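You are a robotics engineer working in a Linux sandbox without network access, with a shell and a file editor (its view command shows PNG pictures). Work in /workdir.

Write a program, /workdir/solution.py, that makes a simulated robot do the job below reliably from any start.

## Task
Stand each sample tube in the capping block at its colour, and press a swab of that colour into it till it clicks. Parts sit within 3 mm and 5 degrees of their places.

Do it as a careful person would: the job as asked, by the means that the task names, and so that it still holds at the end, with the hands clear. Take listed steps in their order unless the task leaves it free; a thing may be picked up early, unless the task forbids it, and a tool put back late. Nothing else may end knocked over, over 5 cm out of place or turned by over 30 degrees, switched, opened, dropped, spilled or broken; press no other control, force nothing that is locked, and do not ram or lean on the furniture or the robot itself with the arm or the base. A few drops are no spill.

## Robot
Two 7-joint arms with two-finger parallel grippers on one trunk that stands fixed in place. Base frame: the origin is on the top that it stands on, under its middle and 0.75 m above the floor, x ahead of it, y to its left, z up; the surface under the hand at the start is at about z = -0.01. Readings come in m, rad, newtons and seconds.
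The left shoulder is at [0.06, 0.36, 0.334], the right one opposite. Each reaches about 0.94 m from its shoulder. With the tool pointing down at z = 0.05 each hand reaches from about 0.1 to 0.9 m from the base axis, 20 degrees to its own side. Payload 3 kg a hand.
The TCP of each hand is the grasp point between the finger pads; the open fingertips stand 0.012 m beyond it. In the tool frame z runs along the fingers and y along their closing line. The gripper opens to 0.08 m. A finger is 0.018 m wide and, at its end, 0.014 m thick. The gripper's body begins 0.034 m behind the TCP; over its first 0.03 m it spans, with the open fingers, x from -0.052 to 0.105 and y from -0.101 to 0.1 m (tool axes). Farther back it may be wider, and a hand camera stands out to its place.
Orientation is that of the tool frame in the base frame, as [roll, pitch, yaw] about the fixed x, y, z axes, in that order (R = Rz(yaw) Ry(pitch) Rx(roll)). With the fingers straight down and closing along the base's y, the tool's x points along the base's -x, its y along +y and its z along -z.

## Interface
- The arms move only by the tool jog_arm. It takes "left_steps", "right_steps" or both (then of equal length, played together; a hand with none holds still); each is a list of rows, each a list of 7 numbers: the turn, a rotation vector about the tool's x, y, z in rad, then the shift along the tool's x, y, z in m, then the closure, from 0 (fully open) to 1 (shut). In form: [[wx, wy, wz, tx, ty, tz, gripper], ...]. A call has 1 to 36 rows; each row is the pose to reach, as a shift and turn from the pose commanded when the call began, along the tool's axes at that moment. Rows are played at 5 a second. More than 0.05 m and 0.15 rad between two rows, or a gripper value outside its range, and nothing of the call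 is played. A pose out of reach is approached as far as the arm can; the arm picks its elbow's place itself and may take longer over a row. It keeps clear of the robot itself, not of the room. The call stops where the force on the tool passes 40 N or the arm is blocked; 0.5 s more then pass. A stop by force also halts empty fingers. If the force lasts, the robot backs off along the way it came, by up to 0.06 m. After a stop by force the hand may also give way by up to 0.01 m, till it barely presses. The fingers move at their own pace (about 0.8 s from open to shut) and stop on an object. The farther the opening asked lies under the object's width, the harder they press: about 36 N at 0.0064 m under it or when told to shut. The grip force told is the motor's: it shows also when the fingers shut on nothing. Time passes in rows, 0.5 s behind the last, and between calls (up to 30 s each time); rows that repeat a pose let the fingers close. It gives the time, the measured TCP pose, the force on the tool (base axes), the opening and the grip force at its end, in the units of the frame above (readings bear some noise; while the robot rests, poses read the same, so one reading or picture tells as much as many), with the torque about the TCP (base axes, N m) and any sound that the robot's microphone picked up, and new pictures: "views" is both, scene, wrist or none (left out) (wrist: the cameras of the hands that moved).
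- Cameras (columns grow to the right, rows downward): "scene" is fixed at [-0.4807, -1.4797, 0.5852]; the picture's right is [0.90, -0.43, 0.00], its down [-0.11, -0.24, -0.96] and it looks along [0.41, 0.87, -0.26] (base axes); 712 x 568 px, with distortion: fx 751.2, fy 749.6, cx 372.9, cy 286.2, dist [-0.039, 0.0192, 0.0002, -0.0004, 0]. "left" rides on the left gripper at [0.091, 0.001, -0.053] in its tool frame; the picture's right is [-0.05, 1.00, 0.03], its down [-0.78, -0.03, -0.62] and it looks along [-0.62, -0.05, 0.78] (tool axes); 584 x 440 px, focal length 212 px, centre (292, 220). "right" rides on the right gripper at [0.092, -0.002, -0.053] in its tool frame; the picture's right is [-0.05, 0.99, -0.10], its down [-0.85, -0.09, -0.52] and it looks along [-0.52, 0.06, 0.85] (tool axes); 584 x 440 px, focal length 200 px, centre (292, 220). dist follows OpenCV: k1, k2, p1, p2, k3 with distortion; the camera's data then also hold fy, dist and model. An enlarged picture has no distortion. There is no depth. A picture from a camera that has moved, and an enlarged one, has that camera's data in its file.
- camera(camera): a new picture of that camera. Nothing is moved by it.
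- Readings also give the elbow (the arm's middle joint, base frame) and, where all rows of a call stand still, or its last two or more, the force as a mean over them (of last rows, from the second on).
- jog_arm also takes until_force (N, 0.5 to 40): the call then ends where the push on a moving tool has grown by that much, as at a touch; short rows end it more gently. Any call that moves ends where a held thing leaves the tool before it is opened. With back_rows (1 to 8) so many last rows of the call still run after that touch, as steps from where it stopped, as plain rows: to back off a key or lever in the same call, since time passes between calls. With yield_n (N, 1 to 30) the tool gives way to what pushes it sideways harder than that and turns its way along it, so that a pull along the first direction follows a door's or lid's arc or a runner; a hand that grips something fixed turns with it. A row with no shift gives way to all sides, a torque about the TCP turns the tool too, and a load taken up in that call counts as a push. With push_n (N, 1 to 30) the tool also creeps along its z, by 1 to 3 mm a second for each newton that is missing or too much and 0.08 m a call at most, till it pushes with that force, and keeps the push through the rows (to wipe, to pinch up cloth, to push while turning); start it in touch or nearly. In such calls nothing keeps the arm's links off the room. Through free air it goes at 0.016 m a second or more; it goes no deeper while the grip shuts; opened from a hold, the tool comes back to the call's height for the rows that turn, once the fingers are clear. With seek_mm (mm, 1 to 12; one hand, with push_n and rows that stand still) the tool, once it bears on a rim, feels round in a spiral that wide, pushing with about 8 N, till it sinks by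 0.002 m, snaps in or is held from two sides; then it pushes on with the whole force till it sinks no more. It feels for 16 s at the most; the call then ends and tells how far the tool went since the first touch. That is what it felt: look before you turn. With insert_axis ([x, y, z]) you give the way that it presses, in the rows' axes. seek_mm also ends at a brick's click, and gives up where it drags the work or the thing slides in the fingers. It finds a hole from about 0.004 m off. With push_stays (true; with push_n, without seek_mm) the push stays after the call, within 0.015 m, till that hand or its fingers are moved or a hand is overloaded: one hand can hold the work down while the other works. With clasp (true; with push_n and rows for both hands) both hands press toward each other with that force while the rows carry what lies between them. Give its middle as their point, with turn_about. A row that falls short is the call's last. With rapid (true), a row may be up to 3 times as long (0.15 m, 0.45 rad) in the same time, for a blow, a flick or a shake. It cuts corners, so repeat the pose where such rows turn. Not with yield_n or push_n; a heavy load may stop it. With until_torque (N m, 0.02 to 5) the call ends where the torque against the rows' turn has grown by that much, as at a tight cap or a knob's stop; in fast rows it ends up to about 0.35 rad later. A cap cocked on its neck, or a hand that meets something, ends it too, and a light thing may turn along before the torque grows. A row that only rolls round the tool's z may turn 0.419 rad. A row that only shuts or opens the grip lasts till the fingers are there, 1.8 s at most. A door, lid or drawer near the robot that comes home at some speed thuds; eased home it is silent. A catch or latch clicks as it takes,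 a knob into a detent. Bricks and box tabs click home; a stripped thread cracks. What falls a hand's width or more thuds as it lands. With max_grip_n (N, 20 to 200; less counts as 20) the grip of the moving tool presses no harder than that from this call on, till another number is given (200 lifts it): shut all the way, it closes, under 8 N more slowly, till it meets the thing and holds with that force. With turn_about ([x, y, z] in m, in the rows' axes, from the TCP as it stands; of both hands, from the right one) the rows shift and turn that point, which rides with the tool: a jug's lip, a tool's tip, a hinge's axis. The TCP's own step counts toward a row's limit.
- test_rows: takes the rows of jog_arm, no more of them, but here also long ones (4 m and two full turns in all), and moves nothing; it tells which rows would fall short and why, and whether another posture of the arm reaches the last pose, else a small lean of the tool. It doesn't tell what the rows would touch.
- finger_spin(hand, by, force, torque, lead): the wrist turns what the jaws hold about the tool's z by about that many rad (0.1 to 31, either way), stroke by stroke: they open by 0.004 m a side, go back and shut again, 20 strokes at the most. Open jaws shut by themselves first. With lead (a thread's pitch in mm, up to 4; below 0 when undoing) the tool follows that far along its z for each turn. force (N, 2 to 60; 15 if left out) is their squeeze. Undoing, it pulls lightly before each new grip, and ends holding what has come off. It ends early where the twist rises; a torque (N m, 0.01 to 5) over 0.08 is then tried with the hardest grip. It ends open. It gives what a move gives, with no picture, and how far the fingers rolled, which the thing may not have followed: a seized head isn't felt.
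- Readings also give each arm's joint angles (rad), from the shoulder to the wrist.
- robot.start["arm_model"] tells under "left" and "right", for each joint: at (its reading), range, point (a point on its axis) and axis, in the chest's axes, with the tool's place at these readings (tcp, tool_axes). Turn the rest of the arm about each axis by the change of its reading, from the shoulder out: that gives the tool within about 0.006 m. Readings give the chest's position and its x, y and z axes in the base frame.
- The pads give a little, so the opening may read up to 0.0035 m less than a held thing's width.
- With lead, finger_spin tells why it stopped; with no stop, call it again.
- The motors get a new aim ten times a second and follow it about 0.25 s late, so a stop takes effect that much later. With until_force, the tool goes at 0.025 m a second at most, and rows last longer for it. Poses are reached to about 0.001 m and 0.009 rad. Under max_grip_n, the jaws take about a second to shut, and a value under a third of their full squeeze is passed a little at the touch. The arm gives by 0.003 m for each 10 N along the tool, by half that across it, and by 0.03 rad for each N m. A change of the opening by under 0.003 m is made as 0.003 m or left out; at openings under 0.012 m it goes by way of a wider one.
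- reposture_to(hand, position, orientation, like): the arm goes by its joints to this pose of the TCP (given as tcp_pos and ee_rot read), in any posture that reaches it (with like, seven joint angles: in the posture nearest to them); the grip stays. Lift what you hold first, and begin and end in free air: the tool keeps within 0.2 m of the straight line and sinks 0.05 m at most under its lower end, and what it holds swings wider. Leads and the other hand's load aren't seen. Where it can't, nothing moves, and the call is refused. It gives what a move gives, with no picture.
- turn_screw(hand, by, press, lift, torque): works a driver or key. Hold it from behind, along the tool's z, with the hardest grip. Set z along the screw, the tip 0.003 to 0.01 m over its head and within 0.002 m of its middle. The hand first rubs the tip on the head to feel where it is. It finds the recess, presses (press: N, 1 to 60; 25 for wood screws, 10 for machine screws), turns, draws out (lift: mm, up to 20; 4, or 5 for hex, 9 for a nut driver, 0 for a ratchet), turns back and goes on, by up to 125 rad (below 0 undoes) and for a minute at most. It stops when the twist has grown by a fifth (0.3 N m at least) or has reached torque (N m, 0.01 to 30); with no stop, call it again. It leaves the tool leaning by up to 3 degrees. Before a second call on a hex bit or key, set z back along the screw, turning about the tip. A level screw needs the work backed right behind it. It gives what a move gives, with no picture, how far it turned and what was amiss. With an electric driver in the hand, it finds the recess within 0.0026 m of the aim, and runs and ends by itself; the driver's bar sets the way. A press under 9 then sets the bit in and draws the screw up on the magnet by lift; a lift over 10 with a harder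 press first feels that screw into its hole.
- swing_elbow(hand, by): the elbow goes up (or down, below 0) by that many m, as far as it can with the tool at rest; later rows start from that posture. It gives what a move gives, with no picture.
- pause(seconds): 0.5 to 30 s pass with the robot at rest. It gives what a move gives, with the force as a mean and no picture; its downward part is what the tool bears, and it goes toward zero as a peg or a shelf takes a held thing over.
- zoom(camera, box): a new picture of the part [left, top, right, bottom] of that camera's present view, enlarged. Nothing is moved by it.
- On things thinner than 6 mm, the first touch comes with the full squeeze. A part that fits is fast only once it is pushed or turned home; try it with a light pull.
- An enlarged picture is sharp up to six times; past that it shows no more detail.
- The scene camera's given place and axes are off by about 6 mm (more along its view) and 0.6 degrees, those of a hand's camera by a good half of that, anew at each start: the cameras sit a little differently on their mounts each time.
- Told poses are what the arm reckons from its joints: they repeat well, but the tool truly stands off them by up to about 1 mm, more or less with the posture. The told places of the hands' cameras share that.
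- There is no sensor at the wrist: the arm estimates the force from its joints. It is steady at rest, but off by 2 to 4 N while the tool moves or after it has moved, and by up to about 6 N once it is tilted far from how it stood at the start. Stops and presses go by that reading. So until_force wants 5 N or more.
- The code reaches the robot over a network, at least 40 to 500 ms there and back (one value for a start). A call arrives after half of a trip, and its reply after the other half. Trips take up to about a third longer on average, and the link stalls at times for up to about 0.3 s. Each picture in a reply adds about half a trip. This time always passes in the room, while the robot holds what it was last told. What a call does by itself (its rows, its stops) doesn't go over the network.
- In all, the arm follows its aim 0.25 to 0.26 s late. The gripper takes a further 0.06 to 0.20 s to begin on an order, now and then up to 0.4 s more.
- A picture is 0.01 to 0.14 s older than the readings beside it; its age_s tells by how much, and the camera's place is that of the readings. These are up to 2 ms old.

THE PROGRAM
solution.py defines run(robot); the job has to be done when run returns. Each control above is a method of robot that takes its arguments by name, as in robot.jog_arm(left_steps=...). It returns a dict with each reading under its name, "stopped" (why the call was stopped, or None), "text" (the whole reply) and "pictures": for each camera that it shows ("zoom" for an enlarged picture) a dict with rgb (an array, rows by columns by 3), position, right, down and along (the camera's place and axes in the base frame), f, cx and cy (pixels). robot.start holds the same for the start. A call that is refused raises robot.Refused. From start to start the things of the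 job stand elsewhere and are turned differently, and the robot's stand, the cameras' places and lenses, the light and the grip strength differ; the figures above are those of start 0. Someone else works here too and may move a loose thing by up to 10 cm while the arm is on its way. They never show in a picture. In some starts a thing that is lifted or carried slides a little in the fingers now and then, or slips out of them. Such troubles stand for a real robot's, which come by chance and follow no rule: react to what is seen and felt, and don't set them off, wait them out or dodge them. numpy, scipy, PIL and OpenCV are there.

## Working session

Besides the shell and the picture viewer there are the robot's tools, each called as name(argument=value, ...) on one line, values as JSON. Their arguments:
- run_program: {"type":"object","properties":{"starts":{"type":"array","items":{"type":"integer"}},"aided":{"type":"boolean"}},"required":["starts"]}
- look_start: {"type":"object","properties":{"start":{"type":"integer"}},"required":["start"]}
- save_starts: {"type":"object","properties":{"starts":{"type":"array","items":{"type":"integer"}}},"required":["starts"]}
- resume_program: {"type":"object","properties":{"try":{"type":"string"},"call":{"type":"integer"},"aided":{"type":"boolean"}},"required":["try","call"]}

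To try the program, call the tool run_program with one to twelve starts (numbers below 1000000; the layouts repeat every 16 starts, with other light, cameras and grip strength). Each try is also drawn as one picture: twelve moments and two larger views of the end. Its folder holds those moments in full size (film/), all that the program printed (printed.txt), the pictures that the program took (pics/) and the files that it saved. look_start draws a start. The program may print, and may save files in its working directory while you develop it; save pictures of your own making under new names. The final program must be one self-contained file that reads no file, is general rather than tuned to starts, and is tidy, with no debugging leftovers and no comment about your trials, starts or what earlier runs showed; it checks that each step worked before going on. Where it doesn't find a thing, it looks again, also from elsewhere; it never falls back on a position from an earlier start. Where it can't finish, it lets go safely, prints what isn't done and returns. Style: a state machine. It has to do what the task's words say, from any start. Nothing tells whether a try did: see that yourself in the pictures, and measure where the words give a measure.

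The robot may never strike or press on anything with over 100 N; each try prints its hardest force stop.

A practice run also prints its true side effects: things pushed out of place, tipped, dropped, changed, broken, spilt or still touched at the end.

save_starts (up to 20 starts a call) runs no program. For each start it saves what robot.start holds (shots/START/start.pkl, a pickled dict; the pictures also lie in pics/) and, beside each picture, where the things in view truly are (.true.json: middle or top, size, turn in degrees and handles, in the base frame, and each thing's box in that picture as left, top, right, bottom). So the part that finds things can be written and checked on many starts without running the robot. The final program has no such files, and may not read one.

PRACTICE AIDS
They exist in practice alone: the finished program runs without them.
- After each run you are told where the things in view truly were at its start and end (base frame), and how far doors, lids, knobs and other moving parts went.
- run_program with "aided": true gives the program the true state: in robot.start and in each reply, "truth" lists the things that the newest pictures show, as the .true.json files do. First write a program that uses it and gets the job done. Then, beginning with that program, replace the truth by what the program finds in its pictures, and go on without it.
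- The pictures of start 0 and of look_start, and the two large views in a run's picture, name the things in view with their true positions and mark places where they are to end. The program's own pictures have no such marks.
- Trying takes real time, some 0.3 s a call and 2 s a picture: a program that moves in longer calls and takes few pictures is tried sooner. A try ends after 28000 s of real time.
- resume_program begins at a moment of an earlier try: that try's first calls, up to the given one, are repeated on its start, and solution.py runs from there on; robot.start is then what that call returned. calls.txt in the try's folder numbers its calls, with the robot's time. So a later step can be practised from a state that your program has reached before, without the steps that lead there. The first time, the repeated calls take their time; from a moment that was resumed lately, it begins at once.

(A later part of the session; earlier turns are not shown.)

```bash
cd /workdir && cat src/30_arm.py src/40_planner.py
```

```text
# ----------------------------------------------------------------------------------------
# Arms
# ----------------------------------------------------------------------------------------

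CARRY_HEIGHT = 0.265  # of the TCP: a held part passes over all other parts
ROOM_HEIGHT = 0.34    # of the TCP: the hand passes over all that stands on the table
WORK_OPENING = 0.030
FLANGE_LENGTH = 0.207  # from the TCP back to the last joint but one


class Setback(Exception):
    """A step did not work out."""


class Arm:
    """One arm with its gripper, its camera and its latest readings."""

    FULL_OPENING = 0.08
    MAX_ROWS = 36
    PARK_RADIUS = 0.30
    PARK_HEIGHT = 0.75
    PARK_JOINTS = (-0.47, 0.0, 1.39, 0.0, 2.22, 0.0)  # from the second joint on

    def __init__(self, robot, name):
        self.robot = robot
        self.name = name
        self.side = 1 if name == "left" else -1
        self.readings = robot.start
        chest = np.array(robot.start["chest position"])
        model = robot.start["arm_model"][name]
        self.shoulder = chest + model["point"][0]
        self.swivel_sign = np.sign(model["axis"][0][2])
        self.opening = self.width
        self.clicked = False
        self.first_bearing = bearing(self.pose.position - self.shoulder)
        self.camera = Camera(robot, name, lambda: self.pose)

    def reading(self, what):
        return np.array(self.readings[f"{self.name}_{what}"])

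    @property
    def pose(self):
        return Pose(self.reading("tcp_pos"), Rotation.from_euler("xyz", self.reading("ee_rot")).as_matrix())

    @property
    def width(self):
        return float(self.reading("grip_width"))

    @property
    def facing(self):
        """The bearing that the first joint is turned to."""
        return self.swivel_sign * self.reading("joint angles")[0]

    @property
    def elbow_drift(self):
        """How far the elbow stands beside the upright plane through the shoulder and the wrist."""
        wrist = self.pose.position - FLANGE_LENGTH * self.pose.axes[:, 2]
        return abs((self.reading("elbow") - self.shoulder) @ level(bearing(wrist - self.shoulder) + np.pi / 2))

    @property
    def holding(self):
        return self.opening == 0 and abs(self.width - 2 * PART_RADIUS) < 0.005

    def polar(self, pose):
        """A pose as radius and bearing from the shoulder, height, twist and lean of the hand."""
        outward = bearing(pose.position - self.shoulder)
        easiest = -self.side * np.pi / 4
        twist = easiest + wrap(pose.heading - outward - easiest)
        return np.array([flat_distance(pose.position, self.shoulder), outward, pose.position[2], twist, pose.lean])

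    def from_polar(self, radius, outward, z, twist=0.0, lean=0.0):
        return Pose.downward(at_height(self.shoulder + radius * level(outward), z), outward + twist, lean)

    def sweep(self, start, goal):
        """Poses on a way round the arm's own base, with a soft start and a soft end."""
        first, last = self.polar(start), self.polar(goal)
        span = last - first
        length = np.linalg.norm([span[0], span[1] * max(first[0], last[0]), span[2]])
        turn = np.hypot(span[1] + span[3], span[4])
        count = int(np.ceil(max(length / 0.028, turn / 0.085, 1)))
        fractions = (1 - np.cos(np.pi * np.arange(1, count) / count)) / 2
        return [self.from_polar(*(first + fraction * span)) for fraction in fractions] + [goal]

    def route(self, start, goal, height):
        """Poses straight up to at least this height, across, and straight down."""
        corners = [start, start.at_height(max(start.position[2], height)),
                   goal.at_height(max(goal.position[2], height)), goal]
        legs = [self.sweep(a, b) for a, b in itertools.pairwise(corners)
                if np.linalg.norm(self.row(a, b)) > 1e-3]
        return [pose for leg in legs for pose in leg] or [goal]

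    @staticmethod
    def row(start, goal):
        turn = Rotation.from_matrix(start.axes.T @ goal.axes).as_rotvec()
        return np.r_[turn, (goal.position - start.position) @ start.axes]

    def steps(self, poses):
        closure = float(np.clip(1 - self.opening / self.FULL_OPENING, 0, 1))
        start, turn, rows = self.pose, np.zeros(3), []
        for pose in poses:
            row = self.row(start, pose)
            # Past half a turn, the rotation vector has to go on the same way round.
            turn = min(row[:3], row[:3] - 2 * np.pi * unit(row[:3]), key=lambda way: np.linalg.norm(way - turn))
            rows.append([*map(float, turn), *map(float, row[3:]), closure])
        return {f"{self.name}_steps": rows}

    def reachable_share(self, poses):
        """The share of these poses, from the first on, that the arm could pass from where it is."""
        picks = np.unique(np.linspace(len(poses) - 1, 0, self.MAX_ROWS).round().astype(int))
        try:
            reply = self.robot.test_rows(**self.steps([poses[pick] for pick in picks]))
        except self.robot.Refused:
            return 0.0
        shortfall = re.search(r"fall short\D*(\d+)", reply["text"])
        if shortfall: log("test", self.name, len(picks), reply["text"][:260])  #DEV
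        return picks[int(shortfall[1]) - 1] / len(poses) if shortfall else 1.0

    def jog(self, poses, **options):
        self.readings = self.robot.jog_arm(**self.steps(poses), **options)
        self.clicked |= bool(re.search("snap|click", str(self.readings.get("heard"))))
        return self.readings

    def follow(self, poses):
        """Passes these poses through free air, and makes up for a small miss at their end."""
        for stretch in (poses, poses[-1:]):
            stopped = self.jog(stretch)["stopped"]
            miss = self.row(self.pose, poses[-1])
            excess = max(np.linalg.norm(miss[:3]) / 0.03, np.linalg.norm(miss[3:]) / 0.006)
            if stopped or excess > 2.5:
                break
            if excess <= 1:
                return
        raise Setback(stopped or f"the {self.name} hand fell short")

    def travel(self, poses):
        """Follows a long way in stretches, between which the elbow is kept from drifting aside."""
        while poses:
            twist, start = self.polar(self.pose)[3], self.pose
            within = itertools.takewhile(
                lambda pose: abs(self.polar(pose)[3] - twist) < 1.3 and np.linalg.norm(self.row(start, pose)[:3]) < 2.6,
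                poses[1:self.MAX_ROWS])
            stretch = [poses[0], *within]
            poses = poses[len(stretch):]
            self.follow(stretch)
            if self.elbow_drift > 0.055:
                self.readings = self.robot.swing_elbow(hand=self.name, by=0.1)
                log("  drift", round(self.elbow_drift, 3))  #DEV

    def settle(self, goal):
        """Closes in on a goal that is near."""
        for _ in range(3):
            miss = goal.position - self.pose.position
            tipped = angle_between(goal.axes[:, 2], self.pose.axes[:, 2])
            if np.linalg.norm(miss * [1, 1, 0.4]) < 0.0008 and tipped < 0.01:
                return
            self.follow(self.sweep(self.pose, goal))

    def shift(self, shift):
        self.follow(self.sweep(self.pose, self.pose.shifted(shift)))

    def feel(self, shift, force, step):
        """Moves in short steps until the push has grown by this force; tells whether it has."""
        count = int(np.clip(np.ceil(np.linalg.norm(shift) / step), 1, self.MAX_ROWS))
        poses = [self.pose.shifted(portion) for portion in portions(shift, count)]
        return self.jog(poses, until_force=force)["stopped"] is not None

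    def press(self, force):
        """Presses straight down bit by bit, up to this force or just past a click, and eases off."""
        start, unloaded = self.pose.position, self.reading("force")[2]
        commanded = start
        for _ in range(15):
            home = self.clicked
            step = (start - self.pose.position) * [0.4, 0.4, 0.0] - 0.0015 * UP
            commanded = commanded + step
            stopped = self.jog([self.pose.shifted(step)])["stopped"]
            if stopped:
                return
            if home or self.reading("force")[2] - unloaded > force or start[2] - self.pose.position[2] > 0.007:
                break
        self.jog([self.pose.shifted(self.pose.position - commanded)])

    def seek(self, force):
        """Feels round in a spiral for the way down, and pushes on with this force."""
        self.jog([self.pose] * 2, push_n=force, seek_mm=3, insert_axis=(-UP @ self.pose.axes).tolist())

    def grip(self, opening):
        self.opening = opening
        self.jog([self.pose] * 2)

    def let_go(self, table):
        """Lowers what it still holds until that touches, opens, and rises clear of the parts."""
        if self.holding:
            self.feel((table + 0.015 - self.pose.position[2]) * UP, 6.0, 0.005)
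        if self.opening == 0:
            self.grip(WORK_OPENING)
        if self.pose.position[2] < 0.17:
            self.shift((0.18 - self.pose.position[2]) * UP)

    def park(self, facing):
        """Stands tall over its own base, out of the other arm's way."""
        radius, outward, z, twist, lean = self.polar(self.pose)
        if z > self.PARK_HEIGHT - 0.01 and abs(self.facing - facing) < 0.15:
            return
        goal = self.from_polar(self.PARK_RADIUS, facing, self.PARK_HEIGHT)
        inward = np.clip(radius, 0.32, 0.5)
        forward = outward + np.clip(self.first_bearing - outward, -0.4, 0.4)
        for over in (self.from_polar(inward, forward, max(z, ROOM_HEIGHT), twist, lean / 2),
                     self.from_polar(inward, outward, max(z, ROOM_HEIGHT), twist, lean)):
            for height in (CARRY_HEIGHT, min(z + 0.04, CARRY_HEIGHT), z):
                poses = self.route(self.pose, over, height) + self.sweep(over, goal)
                if self.reachable_share(poses) == 1:
                    self.travel(poses)
                    self.straighten(goal, facing)
                    return
        raise Setback(f"the {self.name} arm finds no way up")

    def straighten(self, pose, facing):
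        """Brings the parked arm's elbow back into the upright plane through its hand, if it can."""
        if abs(self.facing - facing) < 0.1:
            return
        with contextlib.suppress(self.robot.Refused):
            self.readings = self.robot.reposture_to(
                hand=self.name, position=pose.position.tolist(),
                orientation=Rotation.from_matrix(pose.axes).as_euler("xyz").tolist(),
                like=[float(self.swivel_sign * facing), *self.PARK_JOINTS])


# ----------------------------------------------------------------------------------------
# Choosing poses that are in reach and clear of everything
# ----------------------------------------------------------------------------------------

FINGERTIP = 0.012  # beyond the TCP
FINGER_WIDTH = 0.018
CAMERA_PLACE = np.array([0.091, 0.0, -0.053])  # roughly, in the tool frame
HEADINGS = np.radians(np.arange(0, 360, 10))
LEANS = np.radians([0, -8, 8, -16, 16, -24, 24, -30, 30])
FALLEN_LEANS = np.radians([-46, -38, -30, -15, 0, 15, 30, 45])
PLACING_LEANS = np.radians([-34, 62])  # from and to
HOPELESS = 60.0  # a cost beyond which a pose is not tried


def hand_spheres():
    """Balls (x, y, z, radius in the tool frame) that cover the fingers, and the rest of the hand."""
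    half = WORK_OPENING / 2
    fingers = [(x, sign * (half + y), z, 0.008) for sign in (1, -1) for x in (-0.003, 0.003)
               for y, z in ((0.007, 0.005), (0.007, -0.005), (0.013, -0.016), (0.018, -0.026))]
    palm = [(x, y, -0.043, 0.009) for x in (-0.011, 0.011) for y in np.linspace(-0.09, 0.09, 13)]
    body = [(0.0, y, z, 0.024) for y in np.linspace(-0.08, 0.08, 7) for z in (-0.06, -0.09, -0.125)]
    fittings = [(-0.042, y, z, 0.012) for y in (-0.008, 0.008) for z in (-0.055, -0.075)]
    camera = [(0.09, 0.0, -0.064, 0.021), (0.06, 0.0, -0.078, 0.01)]
    flange = [(0.0, 0.0, z, 0.048) for z in (-0.135, -0.175, -0.215, -0.245)]
    return np.array(fingers), np.array(palm + body + fittings + camera + flange)


FINGER_SPHERES, HAND_SPHERES = hand_spheres()


def capsule_distance(points, start, end, radius):
    along = end - start
    nearest = start + np.clip((points - start) @ along / (along @ along), 0, 1)[..., None] * along
    return np.linalg.norm(points - nearest, axis=-1) - radius


def cylinder_distance(points, top, axis, length, radius):
    height = (points - top) @ axis
    beside = np.linalg.norm(points - top - height[..., None] * axis, axis=-1) - radius
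    return np.hypot(np.maximum(beside, 0), np.maximum(abs(height + length / 2) - length / 2, 0))


def shortage(value, wanted, scale):
    return (np.maximum(wanted - value, 0) / scale) ** 2


class Room:
    """How high things stand on the table, carved out of the views: no ray to bare table is blocked."""

    STEP = 0.01
    CEILING = 0.45
    LOW, HIGH = np.array([-0.2, -0.9]), np.array([1.0, 0.9])

    def __init__(self, views, block):
        self.block = block
        self.grid = level_grid(self.LOW, self.HIGH, self.STEP, block.table)
        masks = [bare_table(view, block) for view in views]
        self.heights = np.zeros(self.grid.shape[:2])
        filled = np.ones(self.heights.shape, bool)
        for height in np.arange(0, self.CEILING, self.STEP):
            for view, mask in zip(views, masks):
                filled &= sample(mask, view.project(self.grid + height * UP)) < 0.9
            self.heights += self.STEP * filled
        self.heights = ndimage.grey_opening(self.heights, size=3)
        self.distances = None

    def trim(self, posts):
        """Cuts the heights down round things of known height: (place, radius, height)."""
        for place, radius, height in posts:
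            near = flat_distance(self.grid, place) < radius
            self.heights[near] = np.minimum(self.heights[near], height)
        # The table's near edge is no obstacle, and the robot there is known without looking.
        self.heights[(self.grid - self.block.centre) @ self.block.across < -0.2] = 0
        free = np.arange(0, self.CEILING + 0.1, self.STEP) > self.heights[..., None] + 1e-6
        self.distances = self.STEP * (ndimage.distance_transform_edt(free) - ndimage.distance_transform_edt(~free))

    def free_spots(self, radius):
        """Points of the table behind the block, with nothing within this radius."""
        clear = self.STEP * ndimage.distance_transform_edt(self.heights == 0) > radius
        behind = (self.grid - self.block.centre) @ self.block.across > 0
        return self.grid[::4, ::4][(clear & behind & in_work_area(self.grid))[::4, ::4]]

    def distance(self, points):
        cells = (points - self.grid[0, 0]) / self.STEP
        above = np.maximum(cells[..., 2] - self.distances.shape[2], 0) * self.STEP
        return ndimage.map_coordinates(self.distances, np.moveaxis(cells, -1, 0), order=1, mode="nearest") + above


class Transfer(NamedTuple):
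    """A way to bring a part to its seat: the poses in which the hand takes and leaves it."""

    cost: float
    arm: Arm
    part: Part
    seat: Part
    slot: int | None
    depth: float
    pick: Pose
    place: Pose

    @property
    def hover_height(self):
        """From where the hand looks at the part before it takes it."""
        return self.pick.position[2] + min(self.depth, 0.025) + 0.025

    def likeness(self, other):
        """From 0 to 1: how much both take the same part in the same way."""
        same = self.arm is other.arm and flat_distance(self.part.top, other.part.top) < 0.01
        return same / (1 + np.linalg.norm(Arm.row(self.pick, other.pick)[:3]))


class Planner:
    """Rates poses by reach and by clearance from the robot, the room and the parts."""

    MAST = [(np.array([0.0, 0.0, 0.0]), np.array([0.0, 0.0, 0.03]), 0.055),
            (np.array([0.025, 0.0, 0.105]), np.array([-0.08, 0.0, 0.105]), 0.028),
            (np.array([-0.018, 0.0, 0.12]), np.array([-0.15, 0.0, 0.9]), 0.02)]
    WRIST_OFFSET = 0.088

    def __init__(self, arms):
        self.arms = arms
        self.room = None
        self.parts = []
        self.fixtures = []  # the block and the holders, as upright cylinders: (top, radius)
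        self.swab_holes = []

    def map_room(self, views, block, racked):
        """Builds the obstacles; racked tells, by kind, where parts have stood in their holders."""
        held_up = [(top, kind.holder_height) for kind, tops in racked.items() for top in tops]
        self.room = Room(views, block)
        self.room.trim([(top, 0.07, SWAB.holder_height) for top, _ in held_up]
                       + [(top, 0.05, height) for top, height in held_up]
                       + [(block.hole(slot), 0.04, BLOCK_HEIGHT) for slot in range(HOLE_COUNT)]
                       + [(arm.shoulder, 0.17, 0.02) for arm in self.arms] + [(np.zeros(3), 0.08, 0.02)])
        slots = np.linspace(0, HOLE_COUNT - 1, 2 * HOLE_COUNT - 1)
        self.fixtures = ([(at_height(top, block.table + height), 0.026) for top, height in held_up]
                         + [(place(slot), 0.016) for place in (block.hole, block.patch) for slot in slots])
        self.swab_holes = racked[SWAB]

    def other(self, arm):
        return self.arms[arm is self.arms[0]]

    def idle_facing(self, arm, places):
        """Where the other arm is to face: its shoulder is narrowest toward the front."""
        idle = self.other(arm)
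        nearest = min(places, key=lambda place: flat_distance(place, idle.shoulder))
        if flat_distance(nearest, idle.shoulder) > 0.27:
            return idle.first_bearing
        return np.clip(bearing(nearest - idle.shoulder), -1.15, 1.15)

    def robot_capsules(self, arm, facing):
        capsules = list(self.MAST)
        for each in self.arms:
            capsules += [(at_height(each.shoulder, 0.0), at_height(each.shoulder, 0.05), 0.085),
                         (at_height(each.shoulder, 0.1), each.shoulder, 0.06)]
        shoulder, aside = self.other(arm).shoulder, 0.07 * level(facing + np.pi / 2)
        return capsules + [(arm.shoulder - 0.07 * UP, arm.shoulder, 0.08),
                           (shoulder - aside, shoulder + aside, 0.062),
                           (shoulder - aside, shoulder - 0.14 * UP, 0.06),
                           (shoulder + aside, shoulder + 0.14 * UP - 0.06 * level(facing), 0.06)]

    def cost(self, arm, poses, facing, spared=()):
        """A cost for each pose: near 0 for an easy one. The spared parts may be touched."""
        positions = np.array([pose.position for pose in poses])
        axes = np.array([pose.axes for pose in poses])
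        pointing = axes[:, :, 2]
        flange = positions - FLANGE_LENGTH * pointing
        left = unit(np.cross(flange - arm.shoulder, pointing))
        wrist = flange - self.WRIST_OFFSET * np.cross(pointing, left)
        stretch = np.linalg.norm(wrist - arm.shoulder, axis=1)
        twist = np.arctan2(np.sum(left * axes[:, :, 0], axis=1) * -1, np.sum(left * axes[:, :, 1], axis=1))
        twist_left = np.radians(164) - abs(wrap(twist + arm.side * np.pi / 4))
        total = (shortage(stretch, 0.25, 0.03) + shortage(0.72 - stretch, 0.04, 0.012)
                 + shortage(twist_left, 0.6, 0.2))

        def placed(spheres):
            return positions[:, None] + np.einsum("nij,mj->nmi", axes, spheres[:, :3]), spheres[:, 3]

        hand, hand_radii = placed(HAND_SPHERES)
        forearm = np.stack([wrist - 0.02 * left, wrist + 0.07 * left], axis=1)
        bulk, bulk_radii = np.concatenate([hand, forearm], axis=1), np.r_[hand_radii, 0.052, 0.052]
        fingers, finger_radii = placed(FINGER_SPHERES)
        whole, radii = np.concatenate([bulk, fingers], axis=1), np.r_[bulk_radii, finger_radii]

        gaps = [capsule_distance(whole, *capsule) - radii for capsule in self.robot_capsules(arm, facing)]
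        total += shortage(np.min(gaps, axis=(0, 2)), 0.035, 0.012)
        gaps = [cylinder_distance(whole, part.top, part.axis, part.kind.length, PART_RADIUS) - radii
                for part in self.parts if part not in spared]
        if gaps:
            gap = np.min(gaps, axis=(0, 2))
            total += shortage(gap, 0.012, 0.004) + HOPELESS * (gap < 0.0005)
        gaps = [cylinder_distance(fingers, top, UP, 0.2, radius) - finger_radii for top, radius in self.fixtures]
        if gaps:
            total += HOPELESS * (np.min(gaps, axis=(0, 2)) < -0.003)
        if self.room:
            gap = np.min(self.room.distance(bulk) - bulk_radii, axis=1)
            total += shortage(gap, 0.025, 0.01) + HOPELESS * (gap < -0.01)
            total += HOPELESS * (np.min(bulk[..., 2] - bulk_radii, axis=1) < self.room.block.table + 0.005)
        return total

    def column_cost(self, arm, poses, facing, spared):
        """The cost of going down to each pose from the carrying height."""
        levels = [poses, [pose.at_height(0.18) for pose in poses], [pose.at_height(CARRY_HEIGHT) for pose in poses]]
        return np.max([self.cost(arm, each, facing, spared) for each in levels], axis=0)

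    def places(self, arm, held, part, seat, facing):
        """Poses that put the part, held like this (tool frame), on its seat, and their costs."""
        headings = [bearing(seat.axis), bearing(-seat.axis)] if seat.fallen else HEADINGS
        poses = [placing_pose(held, seat, heading) for heading in headings]
        leans = np.array([pose.lean for pose in poses])
        allowed = FALLEN_LEANS[[0, -1]] * 1.1 if seat.fallen else PLACING_LEANS
        spared = [part] + [other for other in self.parts if flat_distance(other.top, seat.top) < PART_RADIUS]
        return poses, (self.column_cost(arm, poses, facing, spared) + self.hiding_cost(poses, seat)
                       + HOPELESS * (leans != np.clip(leans, *allowed)))

    def transfers(self, part, seat, slot):
        """The more promising ways to bring this part to this seat."""
        found = []
        for arm, (depth, lean, headings) in itertools.product(self.arms, grips(part)):
            facing = self.idle_facing(arm, [part.top, seat.top])
            picks = [gripping_pose(part, depth, heading, lean) for heading in headings]
            held = picks[0].to_tool(part)
            to_hand = cylinder_distance(HAND_SPHERES[:, :3], held.top, held.axis, part.kind.length, PART_RADIUS)
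            if np.any(to_hand < HAND_SPHERES[:, 3] + 0.002):
                continue
            pick_costs = self.column_cost(arm, picks, facing, [part]) + self.hiding_cost(picks, part)
            if not part.upright:
                freed = [self.way_out(part, pick)[-1] for pick in picks]
                pick_costs = (np.maximum(pick_costs, self.cost(arm, freed, facing, [part]))
                              + (held.axis[1] / 0.05) ** 2 + end_on_cost(picks[0], part))
            if pick_costs.min() > HOPELESS:
                continue
            places, place_costs = self.places(arm, held, part, seat, facing)
            before, after = (np.array([arm.polar(pose)[3] for pose in poses]) for poses in (picks, places))
            costs = ((pick_costs + 0.02 * abs(before))[:, None] + place_costs + 0.1 * abs(before[:, None] - after)
                     + (lean / 0.3) ** 2 * (not part.fallen) + 1.5 * (depth != part.kind.grip_depths[0]))
            for _ in range(3):
                i, j = np.unravel_index(costs.argmin(), costs.shape)
                found.append(Transfer(costs[i, j], arm, part, seat, slot, depth, picks[i], places[j]))
                costs += 1.0 * (abs(before - before[i]) < 0.45)[:, None] + 1.0 * (abs(after - after[j]) < 0.45)
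                costs[i, j] = HOPELESS
        return [transfer for transfer in found if transfer.cost < HOPELESS]

    def hole_round(self, part):
        """The middle of the holder's hole in which this part hangs aslant, or None."""
        plate = self.room.block.table + SWAB.holder_height - 0.002
        if not (part.kind is SWAB and part.fallen and part.foot[2] + 0.005 < plate < part.top[2] - 0.012):
            return None
        crossing = part.at((part.top[2] - plate) / part.axis[2])
        known = (at_height(hole, plate) for hole in self.swab_holes if flat_distance(hole, crossing) < 0.012)
        return next(known, crossing)

    def way_out(self, part, pick):
        """Poses that free the part, gripped in this pose, from what it stands in or rests on."""
        poses, shift, hole = [pick], 0.028 * UP, self.hole_round(part)
        if hole is not None:
            # A slanting stick jams in its hole and would take the holder along, so it is righted first.
            poses += [pick.turned(turn, hole) for turn in portions(part.tilt * unit(np.cross(part.axis, UP)), 20)]
        elif not part.upright and part.axis[2] > 0.25:
            shift = (0.035 if part.kind is TUBE else part.kind.length - CAP_LENGTH) * part.axis
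        return poses[1:] + [poses[-1].shifted(way) for way in portions(shift, round(np.linalg.norm(shift) / 0.004))]

    def resting_places(self, part):
        """Ways for the part to lie on the free table so that it is easy to stand it up."""
        lying = [replace(part, top=spot + PART_RADIUS * UP + part.kind.length / 2 * level(heading), axis=level(heading))
                 for spot in self.room.free_spots(0.08) for heading in HEADINGS[::4]]
        picks = [gripping_pose(each, part.kind.grip_depths[0], bearing(each.axis), FALLEN_LEANS[0]) for each in lying]
        far = np.array([flat_distance(each.top, part.top) for each in lying])
        costs = [self.column_cost(arm, picks, self.other(arm).first_bearing, [part]) for arm in self.arms if lying]
        return [lying[index] for cost in costs for index in np.argsort(cost + 3 * far)[:3]]

    def hiding_cost(self, poses, part):
        """A cost for each pose in which another part stands between the camera and this one."""
        offsets = np.array([part.top - other.top for other in self.parts])
        ahead = np.array([level(pose.heading) for pose in poses]) @ offsets.T
        aside = np.array([pose.axes[:, 1] for pose in poses]) @ offsets.T
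        return 1.0 * np.any((ahead > 0.02) & (ahead < 0.075) & (abs(aside) < 0.014), axis=1)

    def route(self, arm, start, goal, height):
        """A way from start to goal, with a detour where the direct one is tight."""
        facing = self.other(arm).facing
        if start.position[2] > ROOM_HEIGHT + 0.1:
            radius, outward, z, twist, lean = arm.polar(goal)
            entry = arm.from_polar(np.clip(radius, 0.3, 0.62), outward, max(z, ROOM_HEIGHT), twist, lean)
            return self.detour(arm, start, entry, 0.0, facing) + arm.route(entry, goal, height)
        return self.detour(arm, start, goal, height, facing)

    def detour(self, arm, start, goal, height, facing):
        routes = [arm.route(start, goal, height)]
        middle = (arm.polar(start.at_height(max(start.position[2], height)))
                  + arm.polar(goal.at_height(max(goal.position[2], height)))) / 2
        for radius, outward in ((0.07, 0.0), (-0.07, 0.0), (0.0, 0.2 * arm.side), (0.05, 0.35 * arm.side)):
            via = arm.from_polar(*(middle + [radius, outward, 0, 0, 0]))
            routes.append(arm.route(start, via, height) + arm.route(via, goal, height))
        return min(routes, key=lambda poses: np.sum(self.cost(arm, poses, facing) + 0.5))


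def grips(part):
    """Depths and leans to grip the part with, each with headings that leave it alike in the fingers."""
    depths = part.kind.grip_depths
    if part.fallen:
        headings = [[bearing(part.axis)], [bearing(-part.axis)]]
        return itertools.product(depths + part.kind.spare_depths, FALLEN_LEANS, headings)
    return itertools.product(depths, LEANS, [HEADINGS] if part.upright else bearing(part.axis) + HEADINGS[::3, None])


def gripping_pose(part, depth, heading, lean):
    """The pose that grips the part about this deep, with the fingertips clear of what it rests on."""
    point = part.at(depth)
    floor = part.top[2] - (CAP_LENGTH if part.kind is SWAB else part.kind.length)
    if part.fallen:
        floor = point[2] - PART_RADIUS
        heading += wrap(2 * (bearing(part.axis) - heading)) / 2
    lowest = floor + 0.002 + FINGERTIP * np.cos(lean) + FINGER_WIDTH / 2 * abs(np.sin(lean))
    return Pose.downward(at_height(point, max(point[2], lowest)), heading, lean)


def end_on_cost(pick, part):
    """A cost for a pose from above which the camera would see the part end on."""
    eye = pick.position + pick.axes @ CAMERA_PLACE + 0.04 * UP
    return shortage(np.linalg.norm(np.cross(eye - part.top, part.axis)), 0.045, 0.012)


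def pressing_pose(point, heading, lean):
    """The pose in which the lowest edge of the shut fingertips is at this point."""
    pose = Pose.downward(point, heading, lean)
    return pose.shifted(-pose.axes @ (np.sign(lean) * FINGER_WIDTH / 2, 0.0, FINGERTIP))


def placing_pose(held, seat, heading):
    """The pose with this heading that puts the held part (tool frame) on its seat."""
    lean = np.arctan2(-held.axis[0], -held.axis[2]) - np.arctan2(seat.axis @ level(heading), seat.axis[2])
    pose = Pose.downward(seat.top, heading, lean)
    return pose.shifted(-pose.axes @ held.top)
```

```bash
cd /workdir && cat src/50_job.py
```

```text
# ----------------------------------------------------------------------------------------
# The job
# ----------------------------------------------------------------------------------------

class State(enum.Enum):
    FIND_BLOCK = enum.auto()
    CALIBRATE = enum.auto()
    SURVEY = enum.auto()
    CHOOSE = enum.auto()
    APPROACH = enum.auto()
    GRASP = enum.auto()
    CARRY = enum.auto()
    STAND_TUBE = enum.auto()
    THREAD_SWAB = enum.auto()
    PRESS_SWAB = enum.auto()
    PRESS_CAP = enum.auto()
    SET_DOWN = enum.auto()
    RELEASE = enum.auto()
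    CHECK = enum.auto()
    INSPECT = enum.auto()
    RECOVER = enum.auto()
    FINISH = enum.auto()
    DONE = enum.auto()


class Job:
    """The state machine: each state is the method of its name, and gives the next state."""

    # The leaflet's steps: three tubes, three more, three swabs, three more.
    STEPS = [(kind, slots) for kind in (TUBE, SWAB) for slots in ((0, 1, 2), (3, 4, 5))]
    MAX_SETBACKS = 30
    MAX_TRIES = 4  # of one move
    TOUCH_FORCE = 7.0
    INSERT_FORCE = 14.0
    PRESS_FORCE = 31.0
    TOLERANCE = 0.003
    SIDESTEPS = np.linspace(-0.15, 0.15, 7)  # from the best place to look from

    def __init__(self, robot):
        self.robot = robot
        self.troubles = (Setback, robot.Refused, ValueError)  # the last from a fit that breaks down
        self.arms = [Arm(robot, "left"), Arm(robot, "right")]
        self.scene = Camera(robot, "scene")
        self.planner = Planner(self.arms)
        self.block = None
        self.calibrated = False
        self.loose = []     # parts that are still to be moved
        self.seated = {}    # parts seen in their places, by kind and slot
        self.racked = {TUBE: [], SWAB: []}  # where the tops of parts have been seen in their holders
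        self.transfer = None
        self.way = None     # poses from where the hand is to over the chosen part
        self.held = None    # the part in the fingers, in the tool frame
        self.retries = 0    # with the part in the fingers
        self.setbacks = 0
        self.tried = []     # transfers that filled no slot
        self.surveyed = False  # since the last part was moved

    def run(self):
        state = State.FIND_BLOCK
        state = restore(self, state)  #DEV
        while state is not State.DONE:
            log("STATE", state.name, round(time.process_time(), 1)); self.robot._state = state.name; snapshot(self, state)  #DEV
            try:
                state = getattr(self, state.name.lower())()
            except self.troubles as trouble:
                if isinstance(trouble, ValueError): import traceback; print("VALUEERROR", traceback.format_exc())  #DEV
                print(f"{state.name}: {trouble}")
                log("SETBACK", state.name, trouble)  #DEV
                self.setbacks += 1
                state = State.FINISH if state is State.RECOVER and self.exhausted else State.RECOVER

    @property
    def arm(self):
        return self.transfer.arm

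    @property
    def parts(self):
        return self.loose + list(self.seated.values())

    @property
    def exhausted(self):
        return self.setbacks > self.MAX_SETBACKS

    def seat(self, kind, slot):
        block = self.block
        return Part(kind, block.colours[slot], at_height(block.hole(slot), block.table + kind.seated_top))

    def undone(self):
        return [(kind, slot) for kind, slots in self.STEPS for slot in slots if (kind, slot) not in self.seated]

    def visit(self, arm, poses, height, penalties=0.0):
        """Takes the empty hand to the best of these poses that it can reach; tells whether it could."""
        facing = self.planner.other(arm).facing
        costs = self.planner.cost(arm, poses, facing) + penalties
        costs += self.planner.cost(arm, [pose.at_height(max(pose.position[2], height)) for pose in poses], facing)
        for index in np.argsort(costs)[:4]:
            way = self.planner.route(arm, arm.pose, poses[index], height)
            if costs[index] < HOPELESS / 4 and arm.reachable_share(way) == 1:
                arm.travel(way)
                return True
        return False

    # -- finding things --------------------------------------------------------------

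    def find_block(self):
        """Looks down from both hands and from the scene camera, more widely if need be."""
        for reach, swing in ((0.36, 0.0), (0.6, 0.3), (0.45, 0.6)):
            corners = [(x, y, 0.0) for x in (0.1, 0.1 + reach) for y in (-reach, reach)]
            views = []
            for arm in self.arms:
                outward = np.clip(arm.first_bearing - arm.side * swing, -1.0, 1.0)
                way = arm.route(arm.pose, arm.from_polar(0.34, outward, 0.5, lean=-0.45), ROOM_HEIGHT)
                if arm.reachable_share(way) == 1:
                    arm.travel(way)
                views.append(arm.camera.look_at(corners, 0.0))
                arm.opening = WORK_OPENING
                arm.park(arm.first_bearing)
            views.append(self.scene.look_at(corners, 0.0))
            blocks = [block for block in (find_block(view, BLOCK_HEIGHT) for view in views) if block]
            log("blocks", [b.centre for b in blocks])  #DEV
            for block in blocks:
                agreeing = sum(flat_distance(block.centre, other.centre) < 0.05 for other in blocks)
                if agreeing > len(blocks) / 2:
                    self.block = block
                    return State.CALIBRATE
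        return State.FINISH

    def calibrate(self):
        """Each hand views the block from several sides, which tells how its camera really sits."""
        found = []
        for arm in self.arms:
            views = []
            for twist, lean, z in ((0.9, 0.2, 0.2), (0.0, -0.4, 0.27), (-1.5, 0.35, 0.19), (-2.7, 0.0, 0.18)):
                poses, penalties = [], []
                for along, across, turn in itertools.product(self.SIDESTEPS, (0, 0.04, 0.08), (-0.3, 0, 0.3)):
                    spot = at_height(self.block.centre + along * self.block.along + across * self.block.across, z)
                    heading = bearing(spot - arm.shoulder) + arm.side * twist + turn
                    ahead = (self.block.centre - spot) @ level(heading)
                    poses.append(Pose.downward(spot, heading, lean))
                    penalties.append((np.hypot(along, across) / 0.1) ** 2 + abs(turn) + shortage(ahead, 0.0, 0.05))
                if self.visit(arm, poses, 0.18, penalties):
                    views.append(arm.camera.look_at([self.block.patch(0), self.block.patch(HOLE_COUNT - 1)], 0.035))
            arm.park(arm.first_bearing)
            guesses = [find_block(view, self.block.centre[2]) for view in views]
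            guess = next((block for block in guesses if block), self.block)
            block, shares = calibrate_on_block(arm.camera, views, guess) if views else (None, [])
            log("calib", arm.name, block, np.round(shares, 2), arm.camera.shift); EXTRA[arm.name] = (arm.camera.turn, arm.camera.shift, tuple(block))  #DEV
            if sum(share > 0.4 for share in shares) < 3:
                raise Setback(f"the {arm.name} camera did not see the block well enough")
            balance_on_block(arm.camera, views, block)
            log("gains", arm.camera.gains); EXTRA["gains_" + arm.name] = arm.camera.gains  #DEV
            self.block = block
            found.append(block)
        self.block = Block(np.mean([block.centre for block in found], axis=0),
                           np.mean([block.yaw for block in found]), self.block.colours)
        self.calibrated = True
        return State.SURVEY

    def survey(self):
        """Finds the loose parts and maps the room; while parts are missing, from more places."""
        block, wide, close = self.block, [], []
        for stations in ([(0.3, 0.06), (0.04, 0.12)], [(0.2, 0.15), (0.12, -0.06), (0.42, 0.12)]):
            for arm in self.arms:
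                self.planner.other(arm).park(self.planner.other(arm).first_bearing)
                for along, across in stations:
                    spot = block.centre - arm.side * along * block.along + across * block.across
                    best = Pose.downward(at_height(spot, ROOM_HEIGHT + 0.02), bearing(spot - arm.shoulder), -0.45)
                    poses = [best.shifted((x, y, 0)) for x, y in itertools.product(self.SIDESTEPS, repeat=2)]
                    penalties = [(flat_distance(pose.position, spot) / 0.1) ** 2 for pose in poses]
                    if self.visit(arm, poses, ROOM_HEIGHT, penalties):
                        wide.append(arm.camera.take())
                        close += [arm.camera.take(*box) for box in colour_clusters(wide[-1], block.table)]
            if self.take_stock(close):
                break
        self.planner.map_room(wide, block, self.racked)
        self.surveyed = True
        EXTRA.setdefault("rooms", []).append(self.planner.room.heights)  #DEV
        for p in self.loose: log("loose", p, p.top, p.axis, err(self.robot, p))  #DEV
        return State.CHOOSE

    def take_stock(self, views):
        """Works out from the views where each part is; tells whether all were clearly seen."""
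        self.loose = []
        for kind in (TUBE, SWAB):
            tops = []
            for part in find_upright(views, kind, self.block.table + kind.racked_top):
                slot = self.block.slot_at(part.top)
                if slot is None:
                    tops.append(part.top)
                    self.loose.append(part)
                elif (kind is TUBE and part.colour == self.block.colours[slot]
                      and flat_distance(part.top, self.block.hole(slot)) < 1.5 * self.TOLERANCE):
                    self.seated.setdefault((TUBE, slot), part)
            if not all(any(flat_distance(top, old) < 0.006 for old in self.racked[kind]) for top in tops):
                self.racked[kind] = tops
        missing = Counter((kind, self.block.colours[slot]) for kind, slot in self.undone())
        missing -= Counter((part.kind, part.colour) for part in self.loose)
        sure = True
        for kind, colour in missing.elements():
            stray, support = find_stray(views, kind, colour, self.block, self.parts)
            sure &= support > CLEAR_SUPPORT
            if support > LEAST_SUPPORT:
                self.loose.append(stray)
        # A seated part may merely be hidden; it has left its place only if it turns up elsewhere.
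        for key, part in list(self.seated.items()):
            if confirm(views, part)[1] < LEAST_SUPPORT:
                others = [other for other in self.parts if other is not part]
                stray, support = find_stray(views, part.kind, part.colour, self.block, others)
                sure &= support > CLEAR_SUPPORT
                if support > CLEAR_SUPPORT and np.linalg.norm(stray.top - part.top) > 2 * self.TOLERANCE:
                    del self.seated[key]
                    self.loose.append(stray)
        return sure

    # -- choosing --------------------------------------------------------------------

    def choose(self):
        """Picks the next part, its slot, the arm and the poses."""
        self.planner.parts = self.parts
        if not self.undone():
            return State.INSPECT
        if self.exhausted:
            return State.FINISH
        tries = Counter((str(transfer.part), transfer.slot) for transfer in self.tried)
        for moves in self.agenda():
            transfer = self.rehearse([transfer for part, seat, slot in moves if tries[str(part), slot] < self.MAX_TRIES
                                      for transfer in self.planner.transfers(part, seat, slot)])
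            if transfer:
                self.transfer = transfer
                self.tried.append(transfer)
                self.arm.clicked = False
                return State.APPROACH
        return State.FINISH if self.surveyed else State.SURVEY

    def agenda(self):
        """Lists of moves (part, seat, slot), the most urgent first.

        A fallen part goes first: to its slot if that is due, else back to its holder, else to
        where it lies more handily. Then come the steps in their order.
        """
        steps = [[(part, self.seat(kind, slot), slot)
                  for slot in slots for part in self.loose if self.fits(part, kind, slot)]
                 for kind, slots in self.STEPS if any((kind, slot) not in self.seated for slot in slots)]
        for part in self.loose:
            if part.fallen:
                yield [move for move in steps[0] if move[0] is part]
                yield [(part, rest, None) for rest in self.vacancies(part)]
                yield [(part, rest, None) for rest in self.planner.resting_places(part)]
        yield from steps

    def fits(self, part, kind, slot):
        due = (kind, slot) not in self.seated and (kind is TUBE or (TUBE, slot) in self.seated)
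        return (due and part.kind is kind and part.colour == self.block.colours[slot]
                and not self.taken(self.block.hole(slot), part))

    def taken(self, place, part):
        """Whether another loose part stands in this place or lies over it."""
        return any(flat_distance(np.linspace(other.top, other.foot), place).min() < 2 * PART_RADIUS
                   for other in self.loose if other is not part)

    def vacancies(self, part):
        return [replace(part, top=top, axis=UP) for top in self.racked[part.kind] if not self.taken(top, part)]

    def rehearse(self, options):
        """The best of these transfers whose whole way is in reach, or None."""
        last_arm = self.transfer and self.arm
        options.sort(key=lambda option: option.cost + (option.slot or 0) + 0.5 * (option.arm is not last_arm)
                     + 4 * sum(option.likeness(old) for old in self.tried))
        for _ in range(40):
            if not options:
                break
            option = options.pop(0)
            arm = option.arm
            log("option", option.arm.name, option.part, option.slot, round(option.cost, 2), option.arm.polar(option.pick), option.arm.polar(option.place))  #DEV
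            self.planner.other(arm).park(self.planner.idle_facing(arm, [option.part.top, option.seat.top]))
            hover = option.pick.at_height(0.18 if option.part.fallen else option.hover_height)
            self.way = self.planner.route(arm, arm.pose, hover, 0.2)
            there = self.way + [option.pick.shifted(-0.006 * UP)] * 3
            freed = self.planner.way_out(option.part, option.pick)
            whole = there + freed[::4] + self.onward(option, freed[-1])
            share = arm.reachable_share(whole)
            if share == 1:
                return option
            if share < len(there) / len(whole):
                options = [other for other in options if other.likeness(option) < 0.95 or other.depth != option.depth]
        return None

    def onward(self, transfer, start):
        """The way to the transfer's place, and as far past it as the arm gives under the push."""
        return self.planner.route(transfer.arm, start, transfer.place.shifted(-0.011 * UP), CARRY_HEIGHT)

    # -- taking a part ---------------------------------------------------------------

    def look_again(self, part):
        view = self.arm.camera.look_at([part.top, part.at(part.kind.painted[1])], 0.022)
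        return relocate(view, part)

    def approach(self):
        """Goes over the part and looks where exactly it is now."""
        part = self.transfer.part
        self.arm.travel(self.way)
        if part.fallen:
            self.arm.feel((self.transfer.hover_height - self.arm.pose.position[2]) * UP, self.TOUCH_FORCE, 0.005)
        seen = self.look_again(part)
        if seen is None:
            raise Setback(f"the {part} is not where it was")
        log("approach", seen, seen.top - part.top, err(self.robot, seen))  #DEV
        part.top, part.axis = seen.top, seen.axis
        if part.kind is SWAB and np.linalg.norm(part.top - self.transfer.seat.top) < 1.5 * self.TOLERANCE:
            return State.PRESS_CAP
        return State.GRASP

    def grasp(self):
        arm, part, pick = self.arm, self.transfer.part, self.transfer.pick
        pick = gripping_pose(part, self.transfer.depth, pick.heading, pick.lean)
        arm.settle(pick.at_height(arm.pose.position[2]))
        arm.feel(pick.position - arm.pose.position, self.TOUCH_FORCE, 0.005)
        if arm.pose.position[2] > pick.position[2] + self.TOLERANCE:
            raise Setback(f"the fingers did not get down round the {part}")
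        arm.settle(pick.at_height(arm.pose.position[2]))
        arm.grip(0.0)
        if not arm.holding:
            raise Setback(f"the fingers missed the {part}")
        # The pads centre the part between them.
        held = arm.pose.to_tool(part)
        self.held = replace(held, top=held.top * [1, 0, 1], axis=unit(held.axis * [1, 0, 1]))
        place = placing_pose(self.held, self.transfer.seat, self.transfer.place.heading)
        self.transfer = self.transfer._replace(place=place)
        self.retries, self.surveyed, arm.clicked = 0, False, False
        return State.CARRY

    def carry(self):
        arm = self.arm
        if arm.pose.position[2] < 0.2:
            arm.follow(self.planner.way_out(arm.pose.to_base(self.held), arm.pose))
        above = self.transfer.place.at_height(CARRY_HEIGHT if self.held.kind is SWAB else 0.19)
        maybe_drop(self, above)  #DEV
        arm.travel(self.planner.route(arm, arm.pose, above, CARRY_HEIGHT))
        if self.transfer.slot is None:
            return State.SET_DOWN
        return State.STAND_TUBE if self.held.kind is TUBE else State.THREAD_SWAB

    def look_at_held(self, also=(), stick=False, touching=False):
        """Sees how the part sits in the fingers now; gives the view, which also shows these points."""
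        arm = self.arm
        if not arm.holding:
            raise Setback(f"the {self.held} slipped out")
        part = arm.pose.to_base(self.held)
        points = [part.top, part.at((part.kind.length if stick else part.kind.painted[1]) + 0.03), *also]
        view = arm.camera.look_at(points, 0.018)
        seen = locate_held(view, arm.pose, self.held, touching)
        if seen and stick:
            unchanged = np.linalg.norm(seen.foot - self.held.foot) < self.TOLERANCE
            seen = (aim_of_swab(view, arm.pose, seen) or aim_of_swab(arm.camera.look_at(points, 0.05), arm.pose, seen)
                    or (seen if unchanged else None))
        if seen is None:
            raise Setback(f"the {part} is not to be seen in the fingers")
        log("held", seen.top * 1e3, seen.axis, "change", (seen.top - self.held.top) * 1e3, round(np.degrees(angle_between(seen.axis, self.held.axis)), 2), err(self.robot, arm.pose.to_base(seen)))  #DEV
        self.held = seen
        return view

    # -- putting it in ---------------------------------------------------------------

    @property
    def rise(self):
        """How high the held part is over its seat."""
        return self.arm.pose.to_base(self.held).top[2] - self.transfer.seat.top[2]

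    def line_up(self, target):
        """Brings the held part's top over this point, with the part turned as it is to sit."""
        pose, seat = self.arm.pose, self.transfer.seat
        goal = placing_pose(self.held, seat, pose.heading).shifted(at_height(target - seat.top, self.rise))
        if abs(goal.lean - pose.lean) > 0.12:
            raise Setback(f"the {self.held} has turned in the fingers")
        self.arm.settle(goal)

    def lower(self):
        """Lowers the held part until its widest stretch is about to enter."""
        entry = self.held.kind.engagement + 0.007
        if self.arm.feel((entry - self.rise) * UP, self.TOUCH_FORCE, 0.005):
            self.look_at_held(touching=True)
            if self.rise > entry:
                raise Setback(f"the {self.held} met something on its way down")

    def push_home(self):
        """Feels the held part down on to its seat, seeking the way where it catches on an edge."""
        for attempt in range(3):
            if attempt == 2:
                self.arm.seek(self.INSERT_FORCE)
            self.arm.feel(-(self.rise + 0.009) * UP, self.INSERT_FORCE, 0.002)
            if not self.arm.holding or abs(self.rise) > self.TOLERANCE:
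                self.look_at_held(touching=True)
            log("push", round(self.rise * 1e3, 1))  #DEV
            if abs(self.rise) <= self.TOLERANCE:
                return
        raise Setback(f"the {self.held} did not come down on its seat")

    def stand_tube(self):
        self.line_up_with_hole()
        self.lower()
        self.line_up_with_hole()
        self.push_home()
        return State.RELEASE

    def line_up_with_hole(self):
        slot = self.transfer.slot
        view = self.look_at_held([self.block.hole(slot), self.block.patch(slot)])
        self.line_up(locate_block(view, self.block).hole(slot))

    def set_down(self):
        """Leaves the part in its holder, or lays it on the table."""
        if self.transfer.seat.fallen:
            self.arm.feel(-(self.rise - 0.01) * UP, self.TOUCH_FORCE, 0.005)
            self.arm.feel(-0.012 * UP, self.TOUCH_FORCE, 0.0015)
            return State.RELEASE
        self.look_at_held(stick=self.held.kind is SWAB)
        self.line_up(self.transfer.seat.top)
        self.lower()
        self.push_home()
        return State.RELEASE

    def thread_swab(self):
        """Lowers the stick into the tube, and lines the plug up with the mouth."""
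        tube = self.seated[TUBE, self.transfer.slot]
        self.look_at_held(stick=True)
        self.line_up(tube.top)
        self.lower()
        seen = relocate(self.look_at_held([tube.at(LABEL_SPAN[1])]), tube)
        if seen is None:
            raise Setback(f"the {tube} is not to be seen in the block")
        log("tube", seen.top - tube.top, seen.axis, err(self.robot, seen))  #DEV
        self.line_up(seen.top)
        return State.PRESS_SWAB

    def press_swab(self):
        """Presses the swab in, no harder than the grip bears without sliding."""
        arm = self.arm
        for attempt in range(3):
            if attempt == 2:
                arm.seek(self.INSERT_FORCE)
            arm.feel(-(self.rise + 0.002) * UP, 10.0, 0.0015)
            if not arm.clicked and (self.rise > SWAB.engagement - 0.003 or not arm.holding):
                self.look_at_held(touching=True)
            log("plug", round(self.rise * 1e3, 1), arm.clicked)  #DEV
            if arm.clicked or self.rise < SWAB.engagement - 0.003:
                arm.press(min(0.7 * arm.reading("finger_force"), self.PRESS_FORCE))
                log("pressed", round(self.rise * 1e3, 1), arm.clicked)  #DEV
                if arm.clicked or abs(self.rise) < SWAB.engagement - 0.003:
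                    return State.RELEASE
        raise Setback(f"the plug of the {self.held} did not enter the tube")

    def release(self):
        arm, seat = self.arm, self.transfer.seat
        if flat_distance(arm.pose.to_base(self.held).top, seat.top) > 0.002:
            self.line_up(seat.top)
        arm.grip(WORK_OPENING)
        self.held = None
        arm.shift((seat.top[2] + 0.03 - arm.pose.position[2]) * UP)
        unclicked = seat.kind is SWAB and self.transfer.slot is not None and not arm.clicked
        return State.PRESS_CAP if unclicked else State.CHECK

    def press_cap(self):
        """Presses a stiff swab home with the tips of the shut fingers."""
        arm, seat, before = self.arm, self.transfer.seat, self.arm.pose
        poses = [pressing_pose(seat.top + 0.018 * UP, heading, lean) for heading in HEADINGS for lean in LEANS]
        penalties = [(pose.lean / 0.3) ** 2 + 0.1 * abs(wrap(pose.heading - before.heading)) for pose in poses]
        if not self.visit(arm, poses, before.position[2], penalties):
            raise Setback(f"the cap of the {seat} is out of reach")
        over = arm.pose
        arm.grip(0.0)
        if arm.feel(-0.024 * UP, self.TOUCH_FORCE, 0.0015):
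            arm.press(self.PRESS_FORCE)
        log("cap", round((arm.pose.position[2] - over.position[2] + 0.018) * 1e3, 1), arm.clicked)  #DEV
        arm.settle(over)
        arm.grip(WORK_OPENING)
        if not arm.clicked:
            raise Setback(f"the {seat} did not click")
        return State.CHECK

    def check(self):
        """Looks whether the part stays in its place by itself."""
        seat, slot = self.transfer.seat, self.transfer.slot
        seen = self.look_again(seat)
        if seen: log("check", seen.top - seat.top, seen.axis, err(self.robot, seen))  #DEV
        if seen is None or flat_distance(seen.top, seat.top) > 1.5 * self.TOLERANCE:
            raise Setback(f"the {seat} is not in its place")
        self.loose.remove(self.transfer.part)
        if slot is None:
            self.loose.append(seen)
            return State.SURVEY if self.retries else State.CHOOSE
        self.seated[seat.kind, slot] = seen
        self.tried.pop()
        return State.CHOOSE

    # -- ending ----------------------------------------------------------------------

    def inspect(self):
        """Takes a last look at the whole row of caps."""
        if self.surveyed:
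            return State.FINISH
        arm, block = self.arm, self.block
        poses = [Pose.downward(at_height(block.hole(slot), CARRY_HEIGHT), heading)
                 for slot in (2, 3) for heading in HEADINGS]
        penalties = [abs(level(pose.heading) @ block.along) for pose in poses]
        caps = [self.seat(SWAB, slot) for slot in range(HOLE_COUNT)]
        if self.visit(arm, poses, CARRY_HEIGHT, penalties) and all(self.look_again(cap) for cap in caps):
            return State.FINISH
        return State.SURVEY

    def recover(self):
        """Tries anew with what the hand holds, or else puts that away, or else looks round again."""
        if not self.calibrated:
            return State.FINISH if self.setbacks > 2 else State.FIND_BLOCK
        transfer = self.transfer
        if transfer and transfer.slot is not None and self.arm.clicked:
            self.seated.setdefault((transfer.seat.kind, transfer.slot), transfer.seat)
        elif self.held and self.arm.holding and self.retries < 5:
            self.retries += 1
            rests = self.vacancies(transfer.part) + self.planner.resting_places(transfer.part)
            goals = [(rest, None) for rest in rests]
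            if self.retries < 3 and not self.exhausted:
                goals.insert(0, (transfer.seat, transfer.slot))
            if any(self.redirect(*goal) for goal in goals):
                return State.CARRY
        self.held = None
        for arm in self.arms:
            arm.let_go(self.block.table)
        return State.FINISH if self.exhausted else State.SURVEY

    def redirect(self, seat, slot):
        """Seeks another pose that puts the held part on this seat; tells whether there is one."""
        arm = self.arm
        poses, costs = self.planner.places(arm, self.held, self.transfer.part, seat, self.planner.other(arm).facing)
        costs += [0.5 * abs(abs(wrap(pose.heading - arm.pose.heading)) - 0.6) for pose in poses]
        for index in np.argsort(costs)[:8]:
            transfer = self.transfer._replace(seat=seat, slot=slot, place=poses[index])
            if costs[index] < HOPELESS / 2 and arm.reachable_share(self.onward(transfer, arm.pose)) == 1:
                self.transfer = transfer
                return True
        return False

    def finish(self):
        for arm in self.arms:
            try:
                arm.park(arm.first_bearing)
            except self.troubles as trouble:
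                print(f"The {arm.name} arm is not parked: {trouble}")
        if not self.calibrated:
            print("Not done: the capping block was not found, and nothing was moved.")
        elif self.undone():
            print("Not done:", ", ".join(f"{self.seat(kind, slot)} in hole {slot + 1}" for kind, slot in self.undone()))
        else:
            print("Done: all tubes stand at their colours, and all swabs have clicked.")
        return State.DONE


def run(robot):
    robot = Spy(robot)  #DEV
    try: return Job(robot).run()  #DEV
    finally: robot.save()  #DEV
    Job(robot).run()
```

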